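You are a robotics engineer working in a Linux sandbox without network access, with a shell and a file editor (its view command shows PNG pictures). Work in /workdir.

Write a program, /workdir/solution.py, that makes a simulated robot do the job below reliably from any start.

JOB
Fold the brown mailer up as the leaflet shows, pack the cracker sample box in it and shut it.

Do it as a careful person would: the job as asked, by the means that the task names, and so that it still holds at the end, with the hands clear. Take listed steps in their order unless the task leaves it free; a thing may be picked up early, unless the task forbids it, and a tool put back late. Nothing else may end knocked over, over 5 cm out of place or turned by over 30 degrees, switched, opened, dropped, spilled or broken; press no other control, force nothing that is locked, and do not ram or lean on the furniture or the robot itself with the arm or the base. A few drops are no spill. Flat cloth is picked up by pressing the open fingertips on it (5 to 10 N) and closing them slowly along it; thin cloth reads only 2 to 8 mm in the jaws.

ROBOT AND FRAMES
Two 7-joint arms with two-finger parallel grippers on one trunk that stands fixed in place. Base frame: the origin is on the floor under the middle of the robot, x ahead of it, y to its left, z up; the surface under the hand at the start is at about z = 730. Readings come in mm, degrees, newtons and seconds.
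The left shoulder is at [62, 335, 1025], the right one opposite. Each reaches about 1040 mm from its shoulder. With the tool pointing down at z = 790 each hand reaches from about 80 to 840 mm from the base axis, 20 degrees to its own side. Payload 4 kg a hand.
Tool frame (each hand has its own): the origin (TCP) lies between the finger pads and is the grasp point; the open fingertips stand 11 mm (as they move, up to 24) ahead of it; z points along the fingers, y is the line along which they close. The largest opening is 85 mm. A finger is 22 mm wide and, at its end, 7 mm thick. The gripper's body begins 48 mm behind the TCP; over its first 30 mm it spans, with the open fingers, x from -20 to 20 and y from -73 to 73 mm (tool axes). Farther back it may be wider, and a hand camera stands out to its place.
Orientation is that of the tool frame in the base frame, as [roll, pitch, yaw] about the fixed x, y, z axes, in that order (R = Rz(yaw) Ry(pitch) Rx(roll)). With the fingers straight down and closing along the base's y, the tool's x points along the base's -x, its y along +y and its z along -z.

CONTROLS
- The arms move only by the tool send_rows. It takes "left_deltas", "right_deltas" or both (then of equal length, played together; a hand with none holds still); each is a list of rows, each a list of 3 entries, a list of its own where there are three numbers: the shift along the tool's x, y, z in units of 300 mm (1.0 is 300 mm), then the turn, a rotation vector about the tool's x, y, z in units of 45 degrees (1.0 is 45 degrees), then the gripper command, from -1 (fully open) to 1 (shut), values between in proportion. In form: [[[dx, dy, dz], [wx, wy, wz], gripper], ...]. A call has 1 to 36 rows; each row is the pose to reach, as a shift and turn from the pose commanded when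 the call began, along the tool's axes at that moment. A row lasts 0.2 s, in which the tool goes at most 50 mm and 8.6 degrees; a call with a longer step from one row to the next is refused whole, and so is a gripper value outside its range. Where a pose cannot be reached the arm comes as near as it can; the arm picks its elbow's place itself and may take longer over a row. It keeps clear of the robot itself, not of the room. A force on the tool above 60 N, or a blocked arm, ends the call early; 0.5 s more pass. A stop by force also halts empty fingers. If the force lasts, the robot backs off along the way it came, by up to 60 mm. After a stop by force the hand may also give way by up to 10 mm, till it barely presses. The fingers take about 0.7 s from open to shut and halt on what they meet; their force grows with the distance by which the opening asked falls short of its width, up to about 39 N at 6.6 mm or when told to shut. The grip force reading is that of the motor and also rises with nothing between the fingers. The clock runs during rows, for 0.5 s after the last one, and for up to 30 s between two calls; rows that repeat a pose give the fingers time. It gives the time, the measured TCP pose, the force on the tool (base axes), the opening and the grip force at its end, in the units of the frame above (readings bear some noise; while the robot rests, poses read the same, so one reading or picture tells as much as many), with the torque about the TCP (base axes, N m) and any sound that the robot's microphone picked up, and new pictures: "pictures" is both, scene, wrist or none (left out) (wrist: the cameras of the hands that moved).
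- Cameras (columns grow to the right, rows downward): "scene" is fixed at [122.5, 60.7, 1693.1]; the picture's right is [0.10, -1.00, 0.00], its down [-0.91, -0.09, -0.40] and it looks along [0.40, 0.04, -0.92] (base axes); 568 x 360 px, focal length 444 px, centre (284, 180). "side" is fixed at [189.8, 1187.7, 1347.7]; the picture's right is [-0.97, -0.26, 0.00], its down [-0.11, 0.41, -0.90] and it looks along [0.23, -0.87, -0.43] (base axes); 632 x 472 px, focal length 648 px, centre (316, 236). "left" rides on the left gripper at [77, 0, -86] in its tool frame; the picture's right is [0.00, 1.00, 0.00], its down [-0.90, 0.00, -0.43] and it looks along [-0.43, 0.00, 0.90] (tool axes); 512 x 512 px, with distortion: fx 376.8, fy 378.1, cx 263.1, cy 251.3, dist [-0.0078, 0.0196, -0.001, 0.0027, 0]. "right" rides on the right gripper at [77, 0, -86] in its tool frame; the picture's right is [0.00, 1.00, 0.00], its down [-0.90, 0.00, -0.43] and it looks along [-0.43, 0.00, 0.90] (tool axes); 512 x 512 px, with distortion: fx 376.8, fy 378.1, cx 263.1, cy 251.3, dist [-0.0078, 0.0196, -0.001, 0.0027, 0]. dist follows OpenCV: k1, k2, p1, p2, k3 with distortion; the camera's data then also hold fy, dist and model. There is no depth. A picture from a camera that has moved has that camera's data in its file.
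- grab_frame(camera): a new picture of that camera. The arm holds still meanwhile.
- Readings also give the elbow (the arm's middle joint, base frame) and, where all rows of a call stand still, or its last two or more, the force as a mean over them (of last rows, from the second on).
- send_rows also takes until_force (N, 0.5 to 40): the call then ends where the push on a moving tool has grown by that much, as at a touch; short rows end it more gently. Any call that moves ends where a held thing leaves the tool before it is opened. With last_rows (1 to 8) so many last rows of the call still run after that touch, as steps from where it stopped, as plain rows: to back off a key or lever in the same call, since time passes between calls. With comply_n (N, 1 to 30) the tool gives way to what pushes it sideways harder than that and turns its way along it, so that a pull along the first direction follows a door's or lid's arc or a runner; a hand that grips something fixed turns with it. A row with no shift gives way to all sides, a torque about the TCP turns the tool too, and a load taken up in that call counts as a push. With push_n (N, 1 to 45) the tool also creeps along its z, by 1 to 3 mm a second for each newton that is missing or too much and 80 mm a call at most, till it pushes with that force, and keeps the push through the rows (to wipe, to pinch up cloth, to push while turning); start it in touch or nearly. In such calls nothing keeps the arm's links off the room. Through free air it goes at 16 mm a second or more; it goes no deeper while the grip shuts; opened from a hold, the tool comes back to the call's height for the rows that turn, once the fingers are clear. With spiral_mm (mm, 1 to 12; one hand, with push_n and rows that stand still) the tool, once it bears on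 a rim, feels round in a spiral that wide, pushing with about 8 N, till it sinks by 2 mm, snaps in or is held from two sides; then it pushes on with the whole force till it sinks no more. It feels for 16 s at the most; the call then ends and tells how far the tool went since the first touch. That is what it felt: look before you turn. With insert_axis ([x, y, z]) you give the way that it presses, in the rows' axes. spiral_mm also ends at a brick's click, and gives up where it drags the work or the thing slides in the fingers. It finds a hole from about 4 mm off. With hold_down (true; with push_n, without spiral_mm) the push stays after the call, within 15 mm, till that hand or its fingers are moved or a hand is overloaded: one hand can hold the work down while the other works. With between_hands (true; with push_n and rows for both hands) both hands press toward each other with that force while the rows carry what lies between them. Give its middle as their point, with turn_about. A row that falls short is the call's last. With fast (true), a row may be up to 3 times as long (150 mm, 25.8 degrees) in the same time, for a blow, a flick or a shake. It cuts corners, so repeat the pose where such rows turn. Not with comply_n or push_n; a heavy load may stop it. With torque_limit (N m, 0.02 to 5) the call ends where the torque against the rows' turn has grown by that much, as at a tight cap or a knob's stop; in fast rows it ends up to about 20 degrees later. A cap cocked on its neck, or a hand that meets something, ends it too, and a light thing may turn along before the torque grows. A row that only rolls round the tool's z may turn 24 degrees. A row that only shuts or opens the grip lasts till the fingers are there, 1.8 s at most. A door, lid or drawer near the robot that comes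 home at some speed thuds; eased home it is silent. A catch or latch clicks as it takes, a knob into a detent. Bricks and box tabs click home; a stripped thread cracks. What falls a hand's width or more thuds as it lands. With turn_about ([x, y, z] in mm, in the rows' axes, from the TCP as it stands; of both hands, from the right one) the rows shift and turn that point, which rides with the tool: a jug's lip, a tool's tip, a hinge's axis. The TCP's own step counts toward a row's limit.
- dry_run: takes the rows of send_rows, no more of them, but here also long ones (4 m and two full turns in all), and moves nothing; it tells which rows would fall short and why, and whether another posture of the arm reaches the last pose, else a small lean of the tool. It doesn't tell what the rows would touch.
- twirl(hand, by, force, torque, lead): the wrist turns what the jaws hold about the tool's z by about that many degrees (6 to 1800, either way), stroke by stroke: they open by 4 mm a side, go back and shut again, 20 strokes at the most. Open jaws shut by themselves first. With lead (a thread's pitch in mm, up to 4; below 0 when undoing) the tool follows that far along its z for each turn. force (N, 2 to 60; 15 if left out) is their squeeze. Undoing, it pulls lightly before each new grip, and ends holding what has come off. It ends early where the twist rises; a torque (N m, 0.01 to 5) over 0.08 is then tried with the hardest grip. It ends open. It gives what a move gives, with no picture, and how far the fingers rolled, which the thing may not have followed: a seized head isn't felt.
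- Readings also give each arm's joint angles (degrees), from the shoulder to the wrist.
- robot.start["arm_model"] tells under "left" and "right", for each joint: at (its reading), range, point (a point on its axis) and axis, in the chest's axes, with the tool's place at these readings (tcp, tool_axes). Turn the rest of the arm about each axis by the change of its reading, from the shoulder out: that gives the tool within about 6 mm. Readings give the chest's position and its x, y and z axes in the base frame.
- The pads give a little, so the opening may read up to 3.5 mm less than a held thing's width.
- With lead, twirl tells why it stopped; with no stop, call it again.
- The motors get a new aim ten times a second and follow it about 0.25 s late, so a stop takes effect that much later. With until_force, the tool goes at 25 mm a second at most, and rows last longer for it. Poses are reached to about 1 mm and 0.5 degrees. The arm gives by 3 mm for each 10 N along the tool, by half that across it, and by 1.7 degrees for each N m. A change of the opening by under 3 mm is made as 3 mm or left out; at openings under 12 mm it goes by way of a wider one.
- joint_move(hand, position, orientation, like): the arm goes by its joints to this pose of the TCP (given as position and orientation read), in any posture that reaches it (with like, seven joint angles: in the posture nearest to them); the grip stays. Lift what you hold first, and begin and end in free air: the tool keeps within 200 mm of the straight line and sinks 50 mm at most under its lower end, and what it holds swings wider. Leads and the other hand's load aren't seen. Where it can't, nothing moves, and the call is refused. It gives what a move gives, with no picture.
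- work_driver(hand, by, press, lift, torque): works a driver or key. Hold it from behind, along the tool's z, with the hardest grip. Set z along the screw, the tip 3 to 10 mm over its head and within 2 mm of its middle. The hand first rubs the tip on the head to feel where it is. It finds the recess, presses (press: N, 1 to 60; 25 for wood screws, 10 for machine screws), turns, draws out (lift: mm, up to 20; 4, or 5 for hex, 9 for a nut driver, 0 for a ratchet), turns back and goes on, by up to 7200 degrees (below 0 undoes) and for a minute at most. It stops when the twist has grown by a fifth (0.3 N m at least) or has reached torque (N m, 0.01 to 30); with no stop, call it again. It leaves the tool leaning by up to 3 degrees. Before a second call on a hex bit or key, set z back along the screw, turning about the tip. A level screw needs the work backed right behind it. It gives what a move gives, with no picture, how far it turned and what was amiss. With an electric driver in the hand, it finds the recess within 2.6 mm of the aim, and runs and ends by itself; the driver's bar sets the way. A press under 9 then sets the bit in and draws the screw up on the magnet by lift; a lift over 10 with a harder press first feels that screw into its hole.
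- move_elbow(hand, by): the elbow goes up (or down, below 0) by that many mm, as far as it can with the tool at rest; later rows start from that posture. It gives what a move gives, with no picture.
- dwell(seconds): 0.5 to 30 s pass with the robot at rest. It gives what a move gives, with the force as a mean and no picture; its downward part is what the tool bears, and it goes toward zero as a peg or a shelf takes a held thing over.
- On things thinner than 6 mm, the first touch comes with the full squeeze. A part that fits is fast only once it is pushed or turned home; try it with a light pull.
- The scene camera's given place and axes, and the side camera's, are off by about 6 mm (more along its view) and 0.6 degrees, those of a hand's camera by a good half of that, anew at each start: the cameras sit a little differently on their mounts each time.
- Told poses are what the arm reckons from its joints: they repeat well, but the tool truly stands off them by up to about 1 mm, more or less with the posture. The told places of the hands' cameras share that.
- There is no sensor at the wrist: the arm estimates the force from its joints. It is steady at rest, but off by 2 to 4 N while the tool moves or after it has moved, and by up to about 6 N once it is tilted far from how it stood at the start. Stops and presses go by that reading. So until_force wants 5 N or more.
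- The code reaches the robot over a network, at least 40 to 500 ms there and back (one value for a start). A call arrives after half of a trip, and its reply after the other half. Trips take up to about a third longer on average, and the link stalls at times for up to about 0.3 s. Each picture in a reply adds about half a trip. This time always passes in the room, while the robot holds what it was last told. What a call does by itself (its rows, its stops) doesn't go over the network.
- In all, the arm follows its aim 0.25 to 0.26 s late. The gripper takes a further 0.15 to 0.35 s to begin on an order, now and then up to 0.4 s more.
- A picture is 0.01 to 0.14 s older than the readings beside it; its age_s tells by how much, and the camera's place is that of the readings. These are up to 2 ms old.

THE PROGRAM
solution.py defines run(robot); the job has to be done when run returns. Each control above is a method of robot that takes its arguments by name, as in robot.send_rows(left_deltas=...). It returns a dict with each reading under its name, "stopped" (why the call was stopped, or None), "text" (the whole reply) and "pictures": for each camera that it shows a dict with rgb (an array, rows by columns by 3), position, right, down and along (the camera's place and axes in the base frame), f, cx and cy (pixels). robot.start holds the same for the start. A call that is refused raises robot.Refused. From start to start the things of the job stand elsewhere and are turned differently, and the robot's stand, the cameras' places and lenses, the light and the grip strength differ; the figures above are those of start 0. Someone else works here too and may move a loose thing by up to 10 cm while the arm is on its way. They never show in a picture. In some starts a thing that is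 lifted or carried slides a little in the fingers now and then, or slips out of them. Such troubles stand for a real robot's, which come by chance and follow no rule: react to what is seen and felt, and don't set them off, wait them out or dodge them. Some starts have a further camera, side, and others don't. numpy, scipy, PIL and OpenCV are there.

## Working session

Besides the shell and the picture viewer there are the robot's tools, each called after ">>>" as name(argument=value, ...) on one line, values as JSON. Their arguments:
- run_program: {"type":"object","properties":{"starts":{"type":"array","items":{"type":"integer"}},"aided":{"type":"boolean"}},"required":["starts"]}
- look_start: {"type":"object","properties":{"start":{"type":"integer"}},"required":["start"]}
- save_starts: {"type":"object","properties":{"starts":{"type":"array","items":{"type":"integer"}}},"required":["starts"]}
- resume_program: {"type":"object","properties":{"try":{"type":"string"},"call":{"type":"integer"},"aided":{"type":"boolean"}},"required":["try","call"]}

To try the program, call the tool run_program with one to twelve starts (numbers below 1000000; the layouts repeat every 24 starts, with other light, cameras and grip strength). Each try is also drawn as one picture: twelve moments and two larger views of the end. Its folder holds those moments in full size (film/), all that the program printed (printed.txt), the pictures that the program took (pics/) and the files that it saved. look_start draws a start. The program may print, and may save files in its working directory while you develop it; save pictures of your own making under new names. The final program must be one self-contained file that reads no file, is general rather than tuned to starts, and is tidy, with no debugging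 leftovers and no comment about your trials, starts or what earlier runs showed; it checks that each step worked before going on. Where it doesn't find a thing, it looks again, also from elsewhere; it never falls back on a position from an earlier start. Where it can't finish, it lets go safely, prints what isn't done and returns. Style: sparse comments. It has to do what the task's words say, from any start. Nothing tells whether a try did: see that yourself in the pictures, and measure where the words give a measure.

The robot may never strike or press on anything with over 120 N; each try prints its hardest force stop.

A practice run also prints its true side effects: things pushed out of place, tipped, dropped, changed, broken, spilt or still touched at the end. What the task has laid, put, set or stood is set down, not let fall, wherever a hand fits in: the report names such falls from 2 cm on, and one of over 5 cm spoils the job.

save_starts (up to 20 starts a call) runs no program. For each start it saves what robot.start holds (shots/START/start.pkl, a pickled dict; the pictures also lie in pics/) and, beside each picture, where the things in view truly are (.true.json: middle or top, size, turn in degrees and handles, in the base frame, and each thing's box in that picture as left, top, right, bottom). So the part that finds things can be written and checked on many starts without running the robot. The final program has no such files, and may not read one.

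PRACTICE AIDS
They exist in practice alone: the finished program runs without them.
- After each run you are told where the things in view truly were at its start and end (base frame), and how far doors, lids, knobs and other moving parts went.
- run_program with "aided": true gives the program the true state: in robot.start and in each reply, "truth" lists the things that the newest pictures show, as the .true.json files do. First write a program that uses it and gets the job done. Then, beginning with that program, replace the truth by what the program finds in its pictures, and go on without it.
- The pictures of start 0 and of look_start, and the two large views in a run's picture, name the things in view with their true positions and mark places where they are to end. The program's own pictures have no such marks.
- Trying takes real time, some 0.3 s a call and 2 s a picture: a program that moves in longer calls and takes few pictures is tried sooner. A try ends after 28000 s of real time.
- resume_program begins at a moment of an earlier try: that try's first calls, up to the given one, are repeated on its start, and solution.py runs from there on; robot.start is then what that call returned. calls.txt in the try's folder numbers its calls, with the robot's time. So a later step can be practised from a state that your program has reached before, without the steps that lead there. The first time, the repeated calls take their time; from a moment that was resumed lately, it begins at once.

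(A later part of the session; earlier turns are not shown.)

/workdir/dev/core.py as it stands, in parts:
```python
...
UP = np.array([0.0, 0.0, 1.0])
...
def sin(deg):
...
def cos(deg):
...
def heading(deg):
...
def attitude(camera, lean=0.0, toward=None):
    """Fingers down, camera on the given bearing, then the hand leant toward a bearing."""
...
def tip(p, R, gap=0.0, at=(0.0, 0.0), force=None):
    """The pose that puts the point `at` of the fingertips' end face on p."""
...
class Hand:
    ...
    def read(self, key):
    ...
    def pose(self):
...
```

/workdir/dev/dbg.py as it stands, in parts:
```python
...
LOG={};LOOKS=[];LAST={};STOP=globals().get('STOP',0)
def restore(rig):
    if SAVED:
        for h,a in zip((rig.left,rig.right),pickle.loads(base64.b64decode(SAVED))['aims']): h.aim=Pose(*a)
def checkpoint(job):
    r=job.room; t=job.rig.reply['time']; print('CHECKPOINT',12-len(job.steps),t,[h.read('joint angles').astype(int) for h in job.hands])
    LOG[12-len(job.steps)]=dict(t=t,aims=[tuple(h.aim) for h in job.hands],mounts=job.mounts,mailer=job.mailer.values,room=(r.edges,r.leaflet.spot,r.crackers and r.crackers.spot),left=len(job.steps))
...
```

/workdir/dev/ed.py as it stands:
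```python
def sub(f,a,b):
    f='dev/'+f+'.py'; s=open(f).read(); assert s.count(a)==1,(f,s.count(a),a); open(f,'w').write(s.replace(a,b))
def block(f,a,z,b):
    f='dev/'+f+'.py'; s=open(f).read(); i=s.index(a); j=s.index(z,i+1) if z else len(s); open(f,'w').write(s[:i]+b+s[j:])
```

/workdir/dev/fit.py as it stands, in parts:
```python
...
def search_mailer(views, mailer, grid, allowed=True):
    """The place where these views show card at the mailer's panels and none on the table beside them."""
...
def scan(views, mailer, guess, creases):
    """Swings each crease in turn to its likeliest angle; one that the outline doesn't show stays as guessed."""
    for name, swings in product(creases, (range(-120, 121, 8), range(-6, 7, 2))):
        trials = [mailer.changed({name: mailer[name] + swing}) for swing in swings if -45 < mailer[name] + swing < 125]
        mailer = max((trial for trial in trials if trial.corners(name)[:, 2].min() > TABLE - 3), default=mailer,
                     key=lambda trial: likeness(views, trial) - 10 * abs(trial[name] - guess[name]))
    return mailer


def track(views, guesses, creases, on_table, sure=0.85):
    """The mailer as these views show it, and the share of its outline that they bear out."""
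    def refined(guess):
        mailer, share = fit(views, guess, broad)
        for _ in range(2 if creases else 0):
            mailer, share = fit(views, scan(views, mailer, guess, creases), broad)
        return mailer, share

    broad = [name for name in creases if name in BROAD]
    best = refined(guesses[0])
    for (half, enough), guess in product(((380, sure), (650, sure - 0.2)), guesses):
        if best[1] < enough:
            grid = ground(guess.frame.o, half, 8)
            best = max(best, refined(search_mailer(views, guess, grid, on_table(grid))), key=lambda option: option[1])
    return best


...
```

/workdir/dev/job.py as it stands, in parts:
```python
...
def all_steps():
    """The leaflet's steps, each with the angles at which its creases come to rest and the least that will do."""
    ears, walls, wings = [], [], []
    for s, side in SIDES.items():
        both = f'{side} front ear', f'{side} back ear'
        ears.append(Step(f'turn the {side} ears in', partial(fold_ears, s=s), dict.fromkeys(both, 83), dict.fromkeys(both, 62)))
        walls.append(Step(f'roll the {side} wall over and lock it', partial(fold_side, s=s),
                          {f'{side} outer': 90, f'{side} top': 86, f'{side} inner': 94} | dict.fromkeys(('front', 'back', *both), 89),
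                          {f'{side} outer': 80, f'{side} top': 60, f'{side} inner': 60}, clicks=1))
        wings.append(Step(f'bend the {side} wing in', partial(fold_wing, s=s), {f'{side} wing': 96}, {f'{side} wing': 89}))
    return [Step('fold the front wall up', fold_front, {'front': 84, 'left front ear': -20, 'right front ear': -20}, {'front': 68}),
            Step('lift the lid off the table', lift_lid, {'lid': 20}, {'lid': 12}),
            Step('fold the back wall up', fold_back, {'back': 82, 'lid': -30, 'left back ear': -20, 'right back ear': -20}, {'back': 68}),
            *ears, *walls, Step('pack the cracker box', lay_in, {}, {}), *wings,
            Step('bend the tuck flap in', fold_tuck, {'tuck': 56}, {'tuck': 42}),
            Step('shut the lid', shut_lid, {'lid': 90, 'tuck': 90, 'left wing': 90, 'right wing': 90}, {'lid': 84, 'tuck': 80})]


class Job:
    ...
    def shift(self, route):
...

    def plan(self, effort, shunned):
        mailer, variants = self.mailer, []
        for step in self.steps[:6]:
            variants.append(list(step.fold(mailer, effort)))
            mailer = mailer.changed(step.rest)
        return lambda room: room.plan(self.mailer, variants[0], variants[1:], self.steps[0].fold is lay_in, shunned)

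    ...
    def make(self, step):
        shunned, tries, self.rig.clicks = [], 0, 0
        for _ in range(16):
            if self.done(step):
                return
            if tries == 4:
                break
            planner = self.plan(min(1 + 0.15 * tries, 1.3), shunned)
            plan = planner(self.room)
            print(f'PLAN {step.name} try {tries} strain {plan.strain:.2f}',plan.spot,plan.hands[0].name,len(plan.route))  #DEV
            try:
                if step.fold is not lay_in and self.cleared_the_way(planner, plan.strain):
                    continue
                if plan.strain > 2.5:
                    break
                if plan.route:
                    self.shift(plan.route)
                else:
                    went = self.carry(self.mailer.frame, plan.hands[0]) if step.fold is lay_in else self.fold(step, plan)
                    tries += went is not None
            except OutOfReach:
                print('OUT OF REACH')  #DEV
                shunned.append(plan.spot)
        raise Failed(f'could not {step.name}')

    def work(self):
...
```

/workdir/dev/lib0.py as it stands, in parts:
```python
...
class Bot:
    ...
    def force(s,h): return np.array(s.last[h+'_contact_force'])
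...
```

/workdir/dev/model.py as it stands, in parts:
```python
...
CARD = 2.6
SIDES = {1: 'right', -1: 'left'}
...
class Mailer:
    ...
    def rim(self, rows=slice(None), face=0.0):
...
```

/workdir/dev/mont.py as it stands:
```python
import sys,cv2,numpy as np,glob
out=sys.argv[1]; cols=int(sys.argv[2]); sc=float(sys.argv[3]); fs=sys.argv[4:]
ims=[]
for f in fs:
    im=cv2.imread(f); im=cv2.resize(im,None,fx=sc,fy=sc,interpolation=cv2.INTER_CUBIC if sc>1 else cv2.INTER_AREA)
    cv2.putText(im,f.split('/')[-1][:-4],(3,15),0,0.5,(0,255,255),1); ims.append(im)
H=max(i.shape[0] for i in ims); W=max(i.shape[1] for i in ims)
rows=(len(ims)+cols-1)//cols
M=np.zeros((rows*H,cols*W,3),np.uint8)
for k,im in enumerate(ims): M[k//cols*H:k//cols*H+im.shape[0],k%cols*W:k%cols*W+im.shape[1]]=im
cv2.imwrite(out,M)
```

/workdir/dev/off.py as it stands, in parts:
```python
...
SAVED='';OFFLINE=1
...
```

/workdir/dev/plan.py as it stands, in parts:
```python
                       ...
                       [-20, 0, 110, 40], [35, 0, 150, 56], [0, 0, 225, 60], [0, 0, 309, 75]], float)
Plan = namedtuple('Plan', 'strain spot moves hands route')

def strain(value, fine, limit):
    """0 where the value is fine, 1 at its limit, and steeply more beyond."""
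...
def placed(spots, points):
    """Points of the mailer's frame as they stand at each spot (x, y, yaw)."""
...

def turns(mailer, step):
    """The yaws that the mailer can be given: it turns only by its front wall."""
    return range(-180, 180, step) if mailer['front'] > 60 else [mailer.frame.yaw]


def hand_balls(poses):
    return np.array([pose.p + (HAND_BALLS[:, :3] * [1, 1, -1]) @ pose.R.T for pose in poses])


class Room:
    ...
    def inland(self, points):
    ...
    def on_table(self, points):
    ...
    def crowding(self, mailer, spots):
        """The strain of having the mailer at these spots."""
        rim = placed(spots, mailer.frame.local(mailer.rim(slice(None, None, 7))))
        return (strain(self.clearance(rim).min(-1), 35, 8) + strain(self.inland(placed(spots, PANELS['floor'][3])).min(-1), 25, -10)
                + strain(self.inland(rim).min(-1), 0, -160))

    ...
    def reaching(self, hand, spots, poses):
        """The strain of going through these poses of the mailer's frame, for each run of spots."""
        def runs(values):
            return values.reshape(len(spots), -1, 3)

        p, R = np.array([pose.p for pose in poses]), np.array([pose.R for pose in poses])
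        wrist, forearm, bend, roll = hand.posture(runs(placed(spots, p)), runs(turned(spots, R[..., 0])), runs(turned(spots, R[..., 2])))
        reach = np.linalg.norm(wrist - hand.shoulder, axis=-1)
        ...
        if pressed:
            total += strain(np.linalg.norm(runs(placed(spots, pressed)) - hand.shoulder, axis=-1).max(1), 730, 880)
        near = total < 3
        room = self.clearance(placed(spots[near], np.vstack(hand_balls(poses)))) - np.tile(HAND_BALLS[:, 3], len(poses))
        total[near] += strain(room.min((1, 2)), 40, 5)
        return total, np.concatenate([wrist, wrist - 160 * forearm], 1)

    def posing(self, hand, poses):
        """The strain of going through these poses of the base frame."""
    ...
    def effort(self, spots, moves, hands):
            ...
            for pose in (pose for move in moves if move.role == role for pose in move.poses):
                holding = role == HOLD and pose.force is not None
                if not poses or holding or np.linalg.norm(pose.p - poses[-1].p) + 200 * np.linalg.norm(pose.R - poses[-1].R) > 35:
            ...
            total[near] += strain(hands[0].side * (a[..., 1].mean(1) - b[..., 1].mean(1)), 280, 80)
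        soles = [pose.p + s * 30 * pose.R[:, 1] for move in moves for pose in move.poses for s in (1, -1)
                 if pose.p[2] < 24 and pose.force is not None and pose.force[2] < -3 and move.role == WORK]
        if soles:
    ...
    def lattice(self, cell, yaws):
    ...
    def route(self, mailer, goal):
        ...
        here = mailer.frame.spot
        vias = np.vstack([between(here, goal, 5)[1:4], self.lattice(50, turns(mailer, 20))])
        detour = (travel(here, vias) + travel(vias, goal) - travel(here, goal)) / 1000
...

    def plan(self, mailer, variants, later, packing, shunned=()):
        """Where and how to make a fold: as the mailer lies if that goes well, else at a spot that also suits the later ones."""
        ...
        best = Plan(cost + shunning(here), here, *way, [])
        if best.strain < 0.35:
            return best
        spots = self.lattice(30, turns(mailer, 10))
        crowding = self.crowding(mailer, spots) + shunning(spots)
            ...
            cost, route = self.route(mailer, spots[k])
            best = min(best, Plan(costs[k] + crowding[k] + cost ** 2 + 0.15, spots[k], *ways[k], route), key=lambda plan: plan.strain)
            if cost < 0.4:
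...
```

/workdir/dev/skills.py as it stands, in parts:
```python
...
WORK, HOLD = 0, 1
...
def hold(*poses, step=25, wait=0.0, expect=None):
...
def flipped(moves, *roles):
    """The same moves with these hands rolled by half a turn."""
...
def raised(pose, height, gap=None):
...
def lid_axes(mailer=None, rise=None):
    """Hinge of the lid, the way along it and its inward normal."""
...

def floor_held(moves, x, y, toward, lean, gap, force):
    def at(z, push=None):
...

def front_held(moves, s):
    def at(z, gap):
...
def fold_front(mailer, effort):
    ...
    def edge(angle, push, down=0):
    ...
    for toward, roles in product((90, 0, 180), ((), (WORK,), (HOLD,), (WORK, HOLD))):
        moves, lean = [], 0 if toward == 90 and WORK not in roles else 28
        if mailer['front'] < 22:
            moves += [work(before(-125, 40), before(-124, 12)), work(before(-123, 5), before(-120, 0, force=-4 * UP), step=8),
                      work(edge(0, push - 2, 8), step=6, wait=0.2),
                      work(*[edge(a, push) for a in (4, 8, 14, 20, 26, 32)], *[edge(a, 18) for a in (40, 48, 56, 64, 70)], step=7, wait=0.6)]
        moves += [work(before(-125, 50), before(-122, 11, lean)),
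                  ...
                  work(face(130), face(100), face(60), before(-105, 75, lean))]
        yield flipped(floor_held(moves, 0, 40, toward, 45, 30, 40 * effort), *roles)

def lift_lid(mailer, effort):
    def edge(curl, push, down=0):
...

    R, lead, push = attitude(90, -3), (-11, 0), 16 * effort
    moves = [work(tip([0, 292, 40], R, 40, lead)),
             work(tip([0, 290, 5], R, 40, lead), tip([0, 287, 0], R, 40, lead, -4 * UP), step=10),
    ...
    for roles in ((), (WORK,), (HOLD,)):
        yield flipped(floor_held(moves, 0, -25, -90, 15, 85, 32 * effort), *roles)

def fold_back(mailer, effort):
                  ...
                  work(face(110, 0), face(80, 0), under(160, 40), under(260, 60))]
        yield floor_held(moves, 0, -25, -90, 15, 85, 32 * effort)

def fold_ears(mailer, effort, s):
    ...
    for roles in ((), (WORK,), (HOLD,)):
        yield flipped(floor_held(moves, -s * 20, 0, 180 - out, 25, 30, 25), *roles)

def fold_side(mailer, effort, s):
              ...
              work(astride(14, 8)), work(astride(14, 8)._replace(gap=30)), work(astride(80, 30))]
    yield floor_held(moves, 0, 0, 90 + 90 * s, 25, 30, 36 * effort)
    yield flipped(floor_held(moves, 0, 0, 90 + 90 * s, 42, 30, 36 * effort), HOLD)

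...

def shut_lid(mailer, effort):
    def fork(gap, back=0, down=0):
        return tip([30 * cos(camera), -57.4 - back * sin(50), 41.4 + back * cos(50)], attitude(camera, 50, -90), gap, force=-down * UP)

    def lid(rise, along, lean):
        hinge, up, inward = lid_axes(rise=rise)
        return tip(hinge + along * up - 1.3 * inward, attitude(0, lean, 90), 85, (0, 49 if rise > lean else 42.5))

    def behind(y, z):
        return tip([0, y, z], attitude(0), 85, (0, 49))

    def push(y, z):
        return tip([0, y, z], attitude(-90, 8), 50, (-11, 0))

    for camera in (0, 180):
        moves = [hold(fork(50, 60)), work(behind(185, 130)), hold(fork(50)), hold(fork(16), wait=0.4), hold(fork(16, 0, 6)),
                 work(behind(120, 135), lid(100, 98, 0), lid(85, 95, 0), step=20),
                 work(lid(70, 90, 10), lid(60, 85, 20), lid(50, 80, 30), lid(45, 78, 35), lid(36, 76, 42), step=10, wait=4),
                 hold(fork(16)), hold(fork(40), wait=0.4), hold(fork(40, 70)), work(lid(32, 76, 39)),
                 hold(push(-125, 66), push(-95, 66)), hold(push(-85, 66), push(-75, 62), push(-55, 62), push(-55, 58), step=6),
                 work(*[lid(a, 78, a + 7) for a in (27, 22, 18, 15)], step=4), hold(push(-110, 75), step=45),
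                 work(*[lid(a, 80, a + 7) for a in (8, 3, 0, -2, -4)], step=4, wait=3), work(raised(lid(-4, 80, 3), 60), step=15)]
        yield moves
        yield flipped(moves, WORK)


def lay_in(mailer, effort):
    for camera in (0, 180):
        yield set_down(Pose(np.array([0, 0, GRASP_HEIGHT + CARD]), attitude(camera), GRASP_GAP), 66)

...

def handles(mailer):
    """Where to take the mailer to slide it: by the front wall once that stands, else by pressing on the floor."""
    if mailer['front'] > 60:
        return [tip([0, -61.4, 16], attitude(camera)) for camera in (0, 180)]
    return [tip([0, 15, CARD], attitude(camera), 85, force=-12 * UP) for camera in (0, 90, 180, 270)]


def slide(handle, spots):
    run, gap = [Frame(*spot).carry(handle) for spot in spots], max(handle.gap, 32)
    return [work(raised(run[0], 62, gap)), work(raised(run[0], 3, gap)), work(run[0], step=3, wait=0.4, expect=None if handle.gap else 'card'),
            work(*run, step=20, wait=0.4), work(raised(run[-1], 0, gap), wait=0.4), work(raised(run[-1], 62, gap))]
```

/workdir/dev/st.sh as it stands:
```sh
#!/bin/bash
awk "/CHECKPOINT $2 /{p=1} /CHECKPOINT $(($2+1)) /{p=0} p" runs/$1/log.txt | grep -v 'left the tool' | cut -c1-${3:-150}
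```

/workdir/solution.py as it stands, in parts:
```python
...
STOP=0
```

```bash
cd /workdir && dev/st.sh 052_start1 0 110 | grep -vE 'CHECK|crackers|UNWIND|  to ' | awk '/PLAN/{n=0} {n++} n==1||(n>=4&&n<=9)||/MEAS/'; dev/st.sh 052_start5 0 110 | grep -vE 'CHECK|crackers|UNWIND|  to '| awk '/PLAN/{n=0} {n++} n==1||(n>=4&&n<=9)||/MEAS/'; for s in 0 3 6 7 9; do dev/st.sh 052_start$s 0 110 | grep -vE 'CHECK|crackers|UNWIND|  to |dry'| awk '/PLAN/{n=0;k=$NF} {n++} k==0&&(n==1||n==4||(n>=6&&n<=8))'; done
```

```text
PLAN fold the front wall up try 0 strain 0.54 [ 611.6  257.6 -125.3] left 0
  34s r -9 39 10 d35 g31.2/3 F 4 -2 30 |  | 2 -2 1 
  40s l 0 -136 12 d1 g40.0/0 F 0 1 -1 |  | 2 -2 1 
  41s l 1 -133 1 d2 g39.6/0 F 1 -1 4 |  | 2 -2 1 
  43s l -1 -122 1 d10 g40.5/1 F 0 -16 8 |  | 1 4 0 
  46s l 2 -89 43 d1 g40.0/0 F 0 1 -1 |  | 1 7 0 
  49s l 0 -131 6 d1 g40.0/0 F 0 -1 -1 |  | 1 7 0 
MEASURE 69s [ 616.6  253.3 -125.9] 0.90 err 1.6 -1.3 0.7 F=0 lfe=0(-20) rfe=0(-20)
PLAN fold the front wall up try 1 strain 0.54 [ 616.6  253.3 -125.9] left 0
  81s r -8 40 10 d34 g31.2/3 F 5 -1 33 |  | 1 -1 0 
  87s l 1 -136 13 d2 g40.0/0 F 0 0 0 |  | 1 -1 0 
  88s l 1 -132 0 d2 g40.0/0 F -1 1 1 |  | 1 -1 0 
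  90s l 1 -121 0 d12 g40.0/1 F -1 -14 5 |  | 1 5 0 
  94s l 3 -89 43 d1 g40.0/0 F 0 0 0 | F=5 | 0 8 -0 
  97s l 1 -132 6 d1 g40.0/0 F -1 -2 0 |  | 0 8 0 
MEASURE 117s [ 622.6  249.  -126.2] 0.89 err 1.6 -1.1 0.4 F=5 lfe=0(-20) rfe=0(-20)
PLAN fold the front wall up try 2 strain 0.55 [ 622.6  249.  -126.2] left 0
  129s r -8 42 10 d35 g24.4/9 F 5 0 32 |  | 1 -1 1 
  135s l 1 -136 14 d2 g40.0/0 F 0 1 -1 |  | 1 -1 1 
  136s l 1 -132 0 d2 g40.0/0 F 0 0 2 |  | 1 -1 1 
  139s l 1 -120 1 d13 g40.5/0 F 0 -17 4 |  | 2 6 0 
  143s l 3 -89 44 d2 g40.0/0 F -1 0 0 | F=14 | 1 8 0 
  145s l 1 -132 7 d2 g40.0/0 F -1 -2 -1 |  | 1 8 0 
MEASURE 164s [ 628.   243.5 -126.3] 0.89 err 1.6 -1.3 0.6 F=14 lfe=0(-20) rfe=0(-20)
PLAN fold the front wall up try 3 strain 0.55 [ 628.   243.5 -126.3] left 0
  177s r -8 40 10 d34 g31.2/3 F 5 -1 32 |  | 2 -1 1 
  183s l 0 -135 13 d0 g40.0/0 F -1 1 1 |  | 1 -1 1 
  184s l 0 -132 0 d2 g40.5/0 F -1 -1 3 |  | 1 -1 1 
  186s l 0 -118 0 d10 g40.5/0 F -1 -18 5 |  | 1 6 0 
  190s l 1 -92 44 d3 g40.5/1 F 1 -8 5 | F=59 | 1 9 0 
  193s l -1 -132 7 d1 g40.0/0 F 0 -1 0 | F=28 | 1 9 0 
MEASURE 213s [ 632.7  238.8 -126.2] 0.91 err 1.7 -0.9 0.5 F=84
PLAN fold the front wall up try 0 strain 0.18 [ 599.5 -102.8  -83.3] right 0
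  26s l 7 40 9 d32 g31.9/3 F 0 0 37 |  | -1 2 -0 
  31s r 0 -137 13 d2 g39.5/0 F 1 -2 1 |  | -1 2 -0 
  33s r 0 -133 0 d2 g39.9/0 F -1 -1 6 |  | -1 2 -0 
  34s r 0 -124 0 d13 g39.9/0 F 1 -20 10 |  | -1 2 -0 
  38s r 1 -90 41 d1 g39.5/0 F 0 -2 0 | F=6 | -2 7 -0 
  41s r 0 -132 6 d1 g39.5/0 F -1 -2 1 |  | -2 7 -0 
MEASURE 57s [ 602.6 -100.9  -83.2] 0.92 err -0.7 1.5 0.2 F=6(11) lfe=0(-20) rfe=0(-20)
PLAN fold the front wall up try 1 strain 0.17 [ 602.6 -100.9  -83.2] right 0
  64s l 8 40 9 d34 g31.5/3 F 0 -1 36 |  | -1 2 -0 
  69s r 0 -136 13 d2 g40.7/0 F 0 -1 1 |  | -1 2 -0 
  70s r 0 -133 0 d2 g40.7/0 F 0 -1 3 |  | -1 2 -0 
  71s r 0 -118 0 d10 g40.7/0 F 1 -15 4 |  | -2 8 0 
  75s r 0 -96 43 d6 g40.3/0 F 0 -10 4 | F=57 | -2 8 0 
  77s r 0 -133 6 d1 g40.7/0 F 0 0 2 | F=26 | -2 8 0 
MEASURE 94s [606.2 -98.4 -83. ] 0.89 err -1.3 1.0 0.0 F=83
PLAN fold the front wall up try 0 strain 0.04 [466.1 148.   38. ] right 0
  36s l -8 40 10 d19 g30.8/4 F -2 2 41 |  | 0 0 0 
  42s r -1 -132 0 d3 g40.2/0 F -2 -1 3 |  | 0 0 0 
  44s r 0 -125 1 d19 g40.9/0 F -1 -21 8 |  | 0 0 0 
  48s r -1 -94 47 d12 g40.9/2 F 1 -10 8 | F=60 | 1 5 -0 
PLAN fold the front wall up try 0 strain 0.12 [551.9 211.8   6.2] right 0
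  47s l 1 32 10 d22 g31.5/4 F 0 -3 36 |  | 1 0 0 
  56s r -1 -132 0 d3 g39.6/0 F 0 -2 6 |  | 1 0 -0 
  57s r -1 -121 0 d13 g39.9/1 F 2 -16 8 |  | 1 4 -0 
  61s r -1 -97 46 d12 g40.5/2 F 1 -13 12 | F=58 | 1 5 -0 
PLAN fold the front wall up try 0 strain 2.14 [368.   91.  -94.8] left 0
  113s r 0 33 10 d24 g31.2/3 F 1 -2 39 |  | 1 1 1 
  123s l 0 -132 0 d1 g40.5/1 F -1 -3 6 |  | 1 1 1 
  125s l 0 -123 0 d9 g40.5/1 F -1 -19 8 |  | 1 3 0 
  128s l 0 -93 47 d6 g40.5/1 F -1 -12 10 | F=61 | 1 5 0 
PLAN fold the front wall up try 0 strain 0.08 [590.6   7.  -67.6] right 0
  36s l 8 39 9 d22 g30.8/2 F -2 0 30 |  | 2 0 -0 
  43s r 1 -133 0 d2 g40.4/0 F -3 -2 6 |  | 2 0 0 
  45s r 1 -122 0 d9 g40.4/1 F 0 -18 7 |  | 2 3 0 
  49s r 0 -96 46 d8 g40.8/2 F 0 -13 12 | F=60 | 2 4 0 
PLAN fold the front wall up try 0 strain 0.16 [635.7 -70.8 -57.4] right 0
  61s l 8 40 10 d34 g30.4/7 F -1 0 33 |  | 1 1 -0 
  69s r 0 -132 1 d2 g40.4/0 F 1 -2 1 |  | 1 1 0 
  71s r -1 -120 1 d8 g40.4/2 F 0 -14 4 |  | 0 4 0 
  75s r -1 -97 46 d8 g40.4/0 F 0 -13 8 | F=57 | 0 5 0 
```

```bash
cd /workdir && for s in 0 1 6 7; do dev/st.sh 052_start$s 11 130 | grep -vE 'crackers|UNWIND|  to |dry'| awk '/PLAN/{n=0;k=$NF; if(k==0)c++} {n++} k==0&&c==1&&(n<3||n>4)'; done
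```

```text
PLAN shut the lid try 0 strain 0.01 [549.6 -60.1 -20.4] left 0
CHECK 1050s [549.6 -60.2 -20.3] 0.78 err 0.2 0.0 0.3 
  1060s r 30 -58 40 d1 g50.4/0 F 0 -1 0 |  | 0 0 0 
  1062s r 30 -57 41 d0 g16.4/0 F 1 0 0 |  | 0 0 0 
  1063s r 30 -57 41 d3 g17.1/2 F 0 0 7 |  | 0 0 0 
  1066s l 1 102 149 d1 g85.0/0 F 1 2 1 | L=-1 | 1 -1 0 tilt5 cr 551 -65 752 162 5
  1073s l 2 32 73 d2 g86.1/1 F 1 5 6 | L=47 T=49 | 0 -5 0  cr 551 -66 747 162 0
  1074s r 30 -61 37 d5 g18.9/12 F 0 -3 -5 |  | 1 -4 0 
  1076s r 30 -58 41 d1 g39.5/0 F -1 -3 -2 | T=39 | 1 -4 0 
  1078s r 30 -111 86 d1 g39.5/0 F 2 0 -1 | L=44 T=44 | 0 -17 0  cr 546 -76 747 163 0
  1079s l 2 29 69 d2 g85.0/0 F 0 1 4 | L=48 | 1 -18 0 
  1083s r 0 -106 64 d0 g49.7/0 F 1 -1 1 |  | 0 -19 0 
  1086s r 1 -71 56 d6 g49.7/0 F 1 -12 1 | L=34 T=92 | 1 -19 0 
  1088s l 8 33 79 d23 g81.9/0 F -4 16 29 |  | 1 -19 0 
  1089s r 0 -121 73 d1 g50.0/0 F 1 -2 0 | L=57 T=31 | -3 -26 0  cr 541 -83 747 163 0
  1094s l 5 23 55 d9 g84.7/0 F 1 3 12 | L=81 T=-38 | -2 -23 0 
  1096s l 2 23 109 d2 g85.0/0 F 0 1 0 | L=48 T=-5 | -2 -22 0  cr 542 -80 747 163 0
MEASURE 1103s [539.  -79.1 -20.5] 0.87 err 1.3 -0.5 0.5 L=47 T=-5 rw=95(-23)
PLAN shut the lid try 0 strain 0.01 [582.8  61.6 -10.3] left 0
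CHECK 958s [582.2  61.8 -10.6] 0.76 err -0.5 -0.5 0.8 
  966s r 29 -57 41 d1 g50.4/0 F 1 1 0 |  | -1 0 1 
  968s r 30 -58 42 d1 g16.4/0 F 1 1 -1 |  | -1 0 1 
  970s r 30 -58 40 d3 g16.4/5 F 1 2 3 |  | -1 0 1 
  973s l 0 103 149 d0 g85.3/0 F 0 1 0 | L=-24 | -1 10 0 tilt30 cr 577 36 759 -10 30
  980s l 5 42 88 d20 g85.3/0 F -4 16 24 | L=-15 | -1 1 1 tilt38 cr 576 28 761 -9 38
  981s r 31 -65 37 d8 g17.6/5 F 0 -8 -3 |  | 0 1 1 tilt37
  983s r 31 -62 41 d5 g42.0/4 F 2 -7 1 |  | 0 -9 1 tilt34 cr 575 18 760 -9 34
  984s r 30 -112 86 d1 g40.7/1 F 0 0 0 | L=-22 | 8 -53 -0 tilt17 cr 572 -26 772 -11 17
  985s l 0 32 69 d2 g85.5/0 F -1 3 0 |  | 7 -56 0 tilt16 cr 572 -29 770 -10 16
  989s r 0 -106 64 d0 g50.4/0 F 1 0 0 |  | -1 -79 -4 tilt5 cr 557 -48 749 -15 5
  992s r 0 -66 57 d0 g50.4/0 F 0 0 -1 |  | -1 -79 -4 tilt5
  993s l 0 27 60 d1 g85.3/0 F 0 2 -2 | T=47 | 1 -115 -1  cr 556 -83 747 -12 0
  994s r 0 -121 74 d0 g50.4/0 F 0 0 -1 |  | 1 -116 -1 
  999s l 0 24 48 d0 g85.3/0 F 1 0 0 |  | 1 -135 0  cr 553 -103 747 -10 0
  1001s l 0 24 108 d0 g85.3/0 F 0 0 0 |  | 2 -136 0 tilt4 cr 552 -105 749 -10 4
MEASURE 1007s [560.  -72.3 -10.8] 0.86 err -0.1 0.3 0.8 L=-24 T=47
MEASURE 1014s [560.3 -72.4 -11.3] 0.90 err -0.4 0.3 1.3 L=-24 T=47
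PLAN shut the lid try 0 strain 0.03 [ 458.3  181.5 -170.1] right 0
CHECK 922s [ 457.7  180.6 -169.9] 0.85 err -1.6 0.7 -0.1 
  930s l 31 -59 41 d2 g50.4/0 F -1 2 3 |  | -1 2 0 
  931s l 30 -57 42 d1 g16.8/2 F -2 2 5 |  | -1 2 0 
  932s l 30 -58 42 d3 g17.2/3 F -2 2 9 |  | -1 2 0 
  934s r 2 104 149 d2 g85.3/0 F 1 2 1 | L=0 | -1 0 0 tilt5 cr 467 186 752 -171 5
  941s r 0 34 73 d2 g86.4/1 F 0 4 4 | F=88 L=48 T=50 | -1 -2 0  cr 467 187 747 -171 0
  942s l 30 -60 39 d3 g17.2/5 F -2 -2 -1 |  | -1 -3 0 
  944s l 30 -60 40 d3 g40.5/0 F -1 -1 2 | T=43 | -2 -3 0 
  945s l 30 -112 86 d1 g40.7/0 F 0 1 1 |  | -1 -11 0  cr 466 194 747 -171 0
  946s r 1 31 70 d1 g85.3/0 F 0 1 1 |  | -1 -12 0 
  949s l 0 -107 64 d1 g50.8/0 F -1 0 1 |  | -1 -12 0 
  952s l 0 -72 54 d6 g50.4/0 F 1 -11 -3 | L=38 T=93 | -2 -12 0 
  953s r -1 27 67 d7 g86.0/1 F 0 3 11 | L=62 T=119 | -2 -12 0 
  954s l 1 -121 74 d1 g50.8/0 F 0 1 1 | L=67 T=102 | -2 -11 0 
  959s r 0 24 50 d2 g86.0/2 F 0 0 4 | L=91 T=89 | 0 -15 0  cr 464 197 747 -171 0
  960s r 1 25 108 d1 g85.3/0 F 0 0 -1 |  | 0 -15 0 
MEASURE 966s [ 454.8  196.7 -170.4] 0.84 err -1.0 0.8 0.4 L=91(128) T=89(-52) lt=74(86) li=105(94) lw=94(19) rw=95(-72)
PLAN shut the lid try 0 strain 0.01 [553.4 -59.7 -20. ] left 0
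CHECK 819s [553.2 -59.6 -20. ] 0.79 err 1.2 -1.0 -0.2 
  828s r 31 -58 41 d1 g50.0/0 F -3 0 0 |  | 1 -1 -0 
  830s r 32 -58 42 d2 g16.0/0 F -2 2 0 |  | 1 -1 -0 
  831s r 32 -58 40 d3 g16.4/1 F -2 2 4 |  | 1 -1 -0 
  833s l 0 104 149 d1 g85.2/0 F 1 1 0 | L=2 | 1 -1 -0 tilt3 cr 553 -65 750 160 3
  841s l 0 34 74 d3 g86.0/1 F 0 4 3 | L=48 T=53 | 1 -3 -0  cr 553 -66 747 160 0
  842s r 32 -60 39 d4 g17.2/2 F -2 -1 -1 |  | 2 -3 -0 
  844s r 33 -61 41 d4 g40.4/0 F -1 -2 2 | T=47 | 2 -3 -0 
  845s r 31 -112 87 d1 g40.8/0 F -2 4 1 | T=44 | 2 -6 1  cr 552 -69 747 161 0
  846s l 0 31 70 d1 g85.2/1 F 0 0 2 | L=51 | 1 -10 1 
  850s r 1 -106 65 d1 g50.8/0 F -2 0 1 |  | 1 -10 1 
  853s r 3 -72 54 d7 g50.4/0 F -3 -8 -4 | L=42 T=88 | 3 -7 -0 
  855s l 3 27 68 d8 g86.0/0 F 1 0 8 | L=63 T=111 | 3 -7 -0 
  856s r 2 -121 74 d2 g50.8/0 F -1 3 0 | L=68 T=102 | 2 -6 -0 
  861s l 0 23 50 d2 g86.0/1 F 1 0 3 | L=91 T=89 | 0 -11 -0  cr 549 -71 747 161 0
  863s l 0 24 109 d1 g85.2/0 F 2 0 0 |  | 0 -11 -0 
MEASURE 869s [549.6 -67.7 -20.2] 0.89 err 1.2 -2.1 0.2 L=91 T=89(85)
The cracker box is packed and the mailer is shut.
CPU 24.489349695 249 MB
```

```bash
cd /workdir && dev/st.sh 052_start4 0 110 | grep -vE 'CHECK|crackers|UNWIND|  to ' | awk '/PLAN/{n=0;c++} {n++} c>1&&c<7&&(n==1||n==4||n==5||/MEAS/)';  dev/st.sh 052_start6 0 110 | grep -vE 'CHECK|crackers|UNWIND|  to |dry' | awk '/PLAN/{n=0;c++} {n++} c>1&&c<4&&(n==1||n==4||n==5||/MEAS/)'; python3 dev/t9.py 4 0 621,185,103 445,10,95 430,0,100;  python3 dev/t9.py 6 0 328,171,-97 368,91,-95 500,100,-95 600,0,-95; dev/st.sh 052_start6 7 200 | grep -E 'dry|PLAN' | head -4
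```

```text
PLAN fold the front wall up try 0 strain 0.64 [400.    0.  103.1] left 1
  83s l 0 15 3 d8 g85.5/0 F 2 1 11 |  | 2 0 0 
  89s l -127 270 3 d7 g86.0/2 F 3 -2 9 |  | -106 196 -4 
MEASURE 96s [453.9  33.5  99.3] 0.86 err 0.7 -0.2 -0.1 F=0
MEASURE 99s [453.8  33.3  99.3] 0.90 err 0.6 -0.3 -0.3 
PLAN fold the front wall up try 0 strain 0.81 [400.    0.   99.3] left 1
  114s r 0 16 3 d7 g85.5/1 F 0 0 10 |  | 1 0 -0 
  117s r -23 71 3 d7 g86.0/2 F 2 -5 7 |  | -7 8 -1 
MEASURE 126s [446.8  24.1  98.5] 0.88 err 0.9 -0.3 -0.3 F=0
PLAN fold the front wall up try 0 strain 0.85 [400.    0.   98.5] left 1
  139s r 0 15 3 d7 g85.5/1 F 1 0 11 |  | 1 0 -0 
  141s r -16 62 3 d7 g86.4/3 F 1 -5 6 |  | -2 1 -1 
MEASURE 150s [446.7  20.8  97.9] 0.87 err 1.2 -0.2 -0.1 F=0
PLAN fold the front wall up try 0 strain 0.90 [400.    0.   97.9] left 1
  163s r 0 16 3 d7 g85.5/1 F -1 -1 10 |  | 1 0 -0 
  165s r -13 61 2 d7 g86.0/2 F 2 -7 6 |  | -1 1 -1 
MEASURE 175s [446.5  18.7  97.5] 0.88 err 1.1 -0.4 -0.2 F=0
PLAN fold the front wall up try 0 strain 0.93 [400.    0.   97.5] left 1
  189s r 0 15 2 d6 g85.5/1 F 0 0 10 |  | 1 0 -0 
  191s r -12 61 3 d8 g86.0/3 F 1 -5 7 |  | 0 1 -0 
MEASURE 200s [446.4  17.   97.1] 0.89 err 1.4 0.2 -0.1 F=0
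PLAN fold the front wall up try 0 strain 1.94 [370.   90.  -96.9] left 1
  65s l -1 15 3 d5 g85.5/0 F -1 -1 13 |  | 1 1 0 
  68s l 73 66 2 d5 g86.4/2 F -3 -2 12 |  | 66 44 2 
MEASURE 77s [362.2 100.1 -95. ] 0.97 err 1.0 0.9 0.0 
PLAN fold the front wall up try 0 strain 2.25 [370.  90. -95.] left 1
  92s l 0 15 3 d5 g85.5/1 F -1 0 11 |  | 1 1 0 
  94s l 7 22 3 d5 g86.0/1 F -3 -3 12 |  | 8 6 0 
MEASURE 104s [368.   91.  -94.8] 0.97 err 0.9 1.1 0.8 
621,185,103 (1.3, 0, 'left', '704(630..725) 250(300..235) 140(280..80)') (1.3, 2, 'left', '704(630..725) 250(300..235) 140(280..80)') (13.05, 8, 'left', '847(630..725) 121(92..120)')
445,10,95 (2.04, 8, 'left', '737(630..725) 115(92..120)') (2.04, 10, 'left', '737(630..725) 115(92..120)') (2.24, 9, 'left', '737(630..725) 115(92..120) 153(115..180)')
430,0,100 (0.79, 8, 'left', '714(630..725)') (0.79, 10, 'left', '714(630..725)') (0.94, 9, 'left', '714(630..725) 149(115..180)')
328,171,-97 (10.69, 0, 'left', '208(350..250) 151(115..180) 196(260..130) 715(630..725) 106(92..120) -28(25..-3)') (10.71, 2, 'left', '208(350..250) 151(115..180) 196(260..130) 715(630..725) 106(92..120) -28(25..-3)') (20.81, 0, 'right', '196(260..130) 143(300..235) -28(25..-3)')
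368,91,-95 (2.13, 0, 'left', '297(350..250) 249(300..235) 703(630..725) 107(92..120) 95(280..80)') (2.2, 2, 'left', '297(350..250) 249(300..235) 703(630..725) 107(92..120) 95(280..80)') (6.26, 0, 'right', '181(300..235)')
500,100,-95 (58.17, 5, 'left', '262(350..250) 250(300..235) -69(35..8)') (58.17, 7, 'left', '262(350..250) 250(300..235) -69(35..8)') (58.37, 4, 'left', '262(350..250) 153(115..180) 250(300..235) -69(35..8)')
600,0,-95 (381.81, 5, 'left', '266(300..235) 14(40..5) -161(35..8)') (381.81, 7, 'left', '266(300..235) 14(40..5) -161(35..8)') (381.97, 4, 'left', '150(115..180) 266(300..235) 14(40..5) -161(35..8)')
PLAN pack the cracker box try 0 strain 0.00 [545.6 117.8 -80.4] left 0
   dry left hand would fall short: row 12 (row 12: joint 4 at its end ..; short by 6.0 mm and 1.0 degrees; another posture of the arm reaches the last pose)
   dry left hand would fall short: row 10..36 (row 10: joint 6, 7 at its end ..; short by 21.0 mm and 12.0 degrees; another posture of the arm reaches the la
   dry left hand would fall short: row 12, 13 (row 12: joint 4, 6 at its end ..; short by 43.0 mm and 8.0 degrees; another posture of the arm reaches the las
```

```bash
cd /workdir && ls runs/052_start4/film | head -20; python3 dev/mont.py v/a.png 3 0.9 $(ls runs/052_start4/pics/*_scene.png | tail -1) $(ls runs/052_start4/pics/*_left.png | tail -1) $(ls runs/052_start4/pics/*_right.png | tail -1)
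```

```text
00_0s.png
01_33s.png
02_65s.png
03_107s.png
04_135s.png
05_175s.png
06_226s.png
07_277s.png
08_338s.png
09_389s.png
10_428s.png
11_453s.png
```

View /workdir/v/a.png

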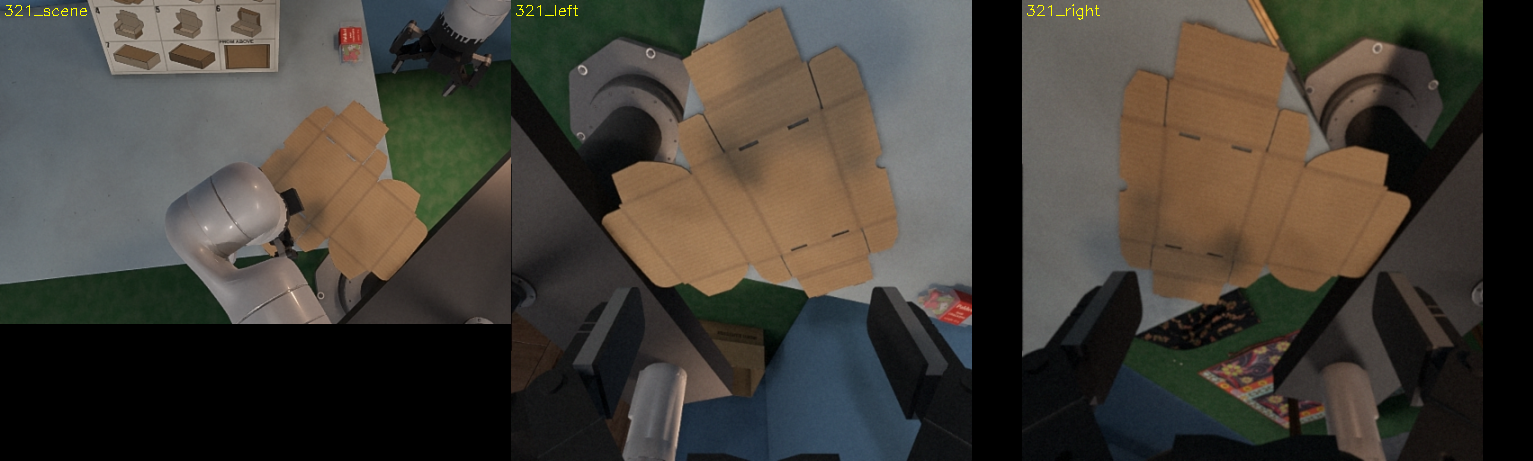

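```bash
cd /workdir && python3 - <<'E'
exec(open('dev/ed.py').read())
sub('fit',"""            best = max(best, refined(search_mailer(views, guess, grid, on_table(grid))), key=lambda option: option[1])
""","""            other = refined(search_mailer(views, guess, grid, on_table(grid)))
            best = other if other[1] > best[1] + 0.1 else best
""")
sub('fit',"-45 < mailer[name] + swing < 125","-45 < mailer[name] + swing < 110")
sub('fit',"sure=0.85","sure=0.8")
block('skills','def floor_held','def front_held','''def floor_press(x, y, toward, lean, gap, force):
    return tip([x, y, CARD], attitude(toward, lean), gap, (11, 0), -force * UP)


def brim_press(s, force):
    """Both fingertips on top of a side wall, clear of the lid."""
    return tip([s * 98.4, 0, 55.6], attitude(90 - 90 * s, 20), 85, (-5, 0), -force * UP)


def held_down(press, moves):
    return [hold(raised(press, 72)), hold(raised(press, 9), step=35), hold(raised(press, 0), press, step=8),
            *moves, hold(raised(press, 8), raised(press, 72))]


def braced(press, toward, move):
    """A flat panel is lifted by friction on its edge; meanwhile the holding hand draws the card against that push."""
    return [hold(press._replace(force=press.force + 11 * heading(toward)), step=5), move, hold(press, step=5)]


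''')
sub('skills',"""        moves, lean = [], 0 if toward == 90 and WORK not in roles else 28
""","""        moves, lean = [], 0 if toward == 90 and WORK not in roles else 28
        press = floor_press(0, 40, toward, 45, 30, 38)
""")
sub('skills',"""                      work(*[edge(a, push) for a in (4, 8, 14, 20, 26, 32)], *[edge(a, 18) for a in (40, 48, 56, 64, 70)], step=7, wait=0.6)]""",
"""                      *braced(press, -90, work(*[edge(a, push if a < 35 else 16) for a in (4, 8, 14, 20, 26, 32, 40, 48, 56, 64, 70)], step=7))]""")
sub('skills',"flipped(floor_held(moves, 0, 40, toward, 45, 30, 40 * effort), *roles)","flipped(held_down(press, moves), *roles)")
sub('skills',"""    R, lead, push = attitude(90, -3), (-11, 0), 16 * effort
""","""    R, lead, push, press = attitude(90, -3), (-11, 0), 16 * effort, floor_press(0, -25, -90, 15, 85, 32 * effort)
""")
sub('skills',"flipped(floor_held(moves, 0, -25, -90, 15, 85, 32 * effort), *roles)","flipped(held_down(press, moves), *roles)")
sub('skills',"yield floor_held(moves, 0, -25, -90, 15, 85, 32 * effort)","yield held_down(floor_press(0, -25, -90, 15, 85, 32 * effort), moves)")
sub('skills',"floor_held(moves, -s * 20, 0, 180 - out, 25, 30, 25)","held_down(floor_press(-s * 20, 0, 180 - out, 25, 30, 25), moves)")
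sub('skills',"floor_held(moves, 0, 0, 90 + 90 * s, 25, 30, 36 * effort)","held_down(floor_press(0, 0, 90 + 90 * s, 25, 30, 36 * effort), moves)")
sub('skills',"floor_held(moves, 0, 0, 90 + 90 * s, 42, 30, 36 * effort)","held_down(floor_press(0, 0, 90 + 90 * s, 42, 30, 36 * effort), moves)")
block('skills','def shut_lid','def lay_in','''def shut_lid(mailer, effort):
    def behind(y, z):
        return tip([0, y, z], attitude(90 + 90 * s), 85, (0, -s * 49))

    def lid(rise, along=79, lean=None, push=0):
        (hinge, up, inward), lean = lid_axes(rise=rise), rise + 7 if lean is None else lean
        return tip(hinge + along * up - 1.3 * inward, attitude(90 + 90 * s, lean, 90), 85, (0, -s * (49 if rise > lean else 42.5)), push * inward)

    def before(x, y, z, camera=-90):
        return tip([s * x, y, z], attitude(camera, 30), 50, (-11, 0))

    def tuck(rise, angle, along=34):
        hinge, up, inward = lid_axes(rise=rise)
        out, normal = up * cos(angle) + inward * sin(angle), inward * cos(angle) - up * sin(angle)
        return before(0, *(hinge + 120 * up + along * out - 1.3 * normal)[1:])._replace(force=np.interp(angle, [55, 100], [0, 18 * effort]) * normal)

    for s in SIDES:
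        lowering = [work(behind(185, 130)), work(behind(120, 135), lid(100, 98, 0), lid(85, 95, 0), step=20),
                    work(lid(70, 90, 10), lid(60, 85, 20), lid(50, 80, 30), lid(45, 78, 35), lid(36, 76, 42, 3), lid(27, 78, push=4), step=10, wait=2)]
        yield [*held_down(brim_press(s, 22), lowering),
               hold(before(130, -100, 135, 45 * s - 90), before(0, -100, 135), step=45),
               hold(*[tuck(27, angle) for angle in (30, 50, 65, 80, 95, 108, 118)], step=7, wait=0.4),
               work(lid(22, push=6), step=4), hold(tuck(22, 116, 33), step=5),
               work(lid(18, push=7), step=4), hold(tuck(18, 106, 25), step=5),
               work(lid(15, push=7), step=4), hold(before(0, -75, 72), before(0, -120, 90), step=15),
               work(*[lid(rise, 80, push=3) for rise in (8, 3, 0, -2, -4)], step=4, wait=3), work(raised(lid(-4, 80), 60), step=15)]


''')
block('skills','def handles','def slide','''def handles(mailer):
    """Where to take the mailer to slide it: by the front wall while that stands free, else by pressing on a side wall."""
    if mailer['front'] < 60:
        return [tip([s * 125, 0, CARD], attitude(camera), 85, force=-12 * UP) for s in SIDES for camera in (0, 180)]
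    if mailer['back'] + mailer['lid'] > 75:
        return [brim_press(s, 12) for s in SIDES]
    return [tip([0, -61.4, 16], attitude(camera)) for camera in (0, 180)]


''')
block('plan','def turns(','def hand_balls','')
sub('plan',"self.lattice(50, turns(mailer, 20))","self.lattice(50, range(-180, 180, 20))")
sub('plan',"self.lattice(30, turns(mailer, 10))","self.lattice(30, range(-180, 180, 10))")
sub('plan',"""                + strain(self.inland(rim).min(-1), 0, -160))""","""                + strain(self.inland(rim).min(-1), 0, -160) + strain(rim[..., 0].min(-1) - TRUNK_FRONT, 35, 8))""")
sub('plan',"Plan = namedtuple","TRUNK_FRONT = 165.0\nPlan = namedtuple")
block('plan',"        soles = [pose.p + s * 30 * pose.R[:, 1] for move","        return total\n\n    def options","")
sub('plan',"""        near = total < 3
        room = ""","""        soles = [pose.p + s * (pose.gap / 2 + 7) * pose.R[:, 1] for pose in poses for s in (1, -1)
                 if pose.p[2] < 24 and pose.force is not None and pose.force[2] < -3]
        if soles:
            total += strain(self.inland(runs(placed(spots, soles))).min(1), 25, -3)
        near = total < 3
        room = """)
sub('plan',"holding = role == HOLD and pose.force is not None","holding = pose.force is not None and pose.force[2] < -7 and pose.p[2] < 35")
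sub('plan',"def plan(self, mailer, variants, later, packing, shunned=()):","def plan(self, mailer, variants, later, packing, shunned=(), bother=0.15):")
sub('plan',"if best.strain < 0.35:","if best.strain < bother + 0.2:")
sub('plan',"cost ** 2 + 0.15,","cost ** 2 + bother,")
sub('job',"def plan(self, effort, shunned):","def plan(self, effort, shunned, bother):")
sub('job',"is lay_in, shunned)","is lay_in, shunned, bother)")
sub('job',"shunned, tries, self.rig.clicks = [], 0, 0","shunned, tries, shifts, self.rig.clicks = [], 0, 0, 0")
sub('job',"1.3), shunned)","1.3), shunned, 0.15 + 0.2 * shifts)")
sub('job',"                    self.shift(plan.route)\n","                    shifts += 1\n                    self.shift(plan.route)\n")
sub('job',"if plan.strain > 2.5:","if plan.strain > 3:")
sub('job',"""            tries = 0""" if 0 else "{f'{side} outer': 80, f'{side} top': 60, f'{side} inner': 60}","{f'{side} outer': 80, f'{side} inner': -20}")
sub('dbg',"""def restore(rig):
""","""def restore(rig):
    global SAVED,STOP
    if rig.reply['time']<1: SAVED=''
    elif STOP<=12-pickle.loads(base64.b64decode(SAVED))['left']: STOP=0
""")
E
export OMP_NUM_THREADS=1 OPENBLAS_NUM_THREADS=1; python3 dev/t7.py $(seq 0 11) > v/1.txt & python3 dev/t7.py $(seq 12 23) > v/2.txt; wait; cat v/1.txt v/2.txt | sed -E 's/\.0,/,/g; s/(F[lr][0-9.]+) .* (t[lr][0-9.]+)/\1 .. \2/' ; cat v/1.txt v/2.txt | grep -oE '[a-zB][lr](0\.[5-9]|[1-9][0-9.]*)' | tr '\n' ' '
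```

```text
0 [466, 148, 38.0] Fr0.0 .. tr0.3 >1[490 60 130]Lr0.3 4s
1 [609, 257, -125.0] >1[580 180 0]Fr0.2 .. tl0.1 >1[490 60 130]Lr0.3 6s
2 [551, 104, -44.0] >1[580 120 0]Fr0.2 .. tl0.0 >1[520 150 140]Lr0.4 5s
3 [573, 223, 6.0] >1[520 210 0]Fr0.2 .. tl0.0 >1[490 60 130]Lr0.3 7s
4 [621, 185, 103.0] >1[580 60 10]Fr0.2 .. tl0.1 >1[520 150 140]Lr0.4 5s
5 [601, -102, -83.0] Fr0.2 .. tl0.0 >1[ 520 -150 40]Ll0.3 5s
6 [328, 171, -97.0] >1[430 120 0]Fr0.2 .. tr0.3 >1[520 150 140]Lr0.3 5s
7 [592, 5, -68.0] Fr0.1 .. tl0.0 >1[490 -60 50]Ll0.3 4s
8 [540, -65, -136.0] >1[ 640 -30 -180]Fl0.2 .. tl0.0 >1[ 520 -150 40]Ll0.4 4s
9 [625, -137, -56.0] >1[ 640 0 -180]Fl0.2 .. tl0.0 >1[490 -60 50]Ll0.3 5s
10 [485, 226, -124.0] >1[580 150 0]Fr0.3 ll0.0 Bl0.0 >1[550 150 110]el0.2 >1[610 180 -90]el0.2 sr0.2 sl0.1 pl0.0 >1[460 120 -90]wr0.2 wl0.1 >1[ 490 150 -110]tr0.2 >1[490 60 130]Lr0.3 4s
11 [604, 284, -70.0] >1[610 180 -10]Fr0.4 .. tl0.0 >1[520 150 140]Lr0.4 6s
268 MB
Bl0.5 Traceback (most recent call last):
  File "/workdir/dev/t7.py", line 11, in <module>
    A=[(c+pl(room.with_crackers(p)).strain,p,h) for c,p,h in room.asides(M)]; c,*a=min(A,key=lambda o:o[0])
                                                                                   ~~~^^^^^^^^^^^^^^^^^^^^^
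ValueError: min() iterable argument is empty
```

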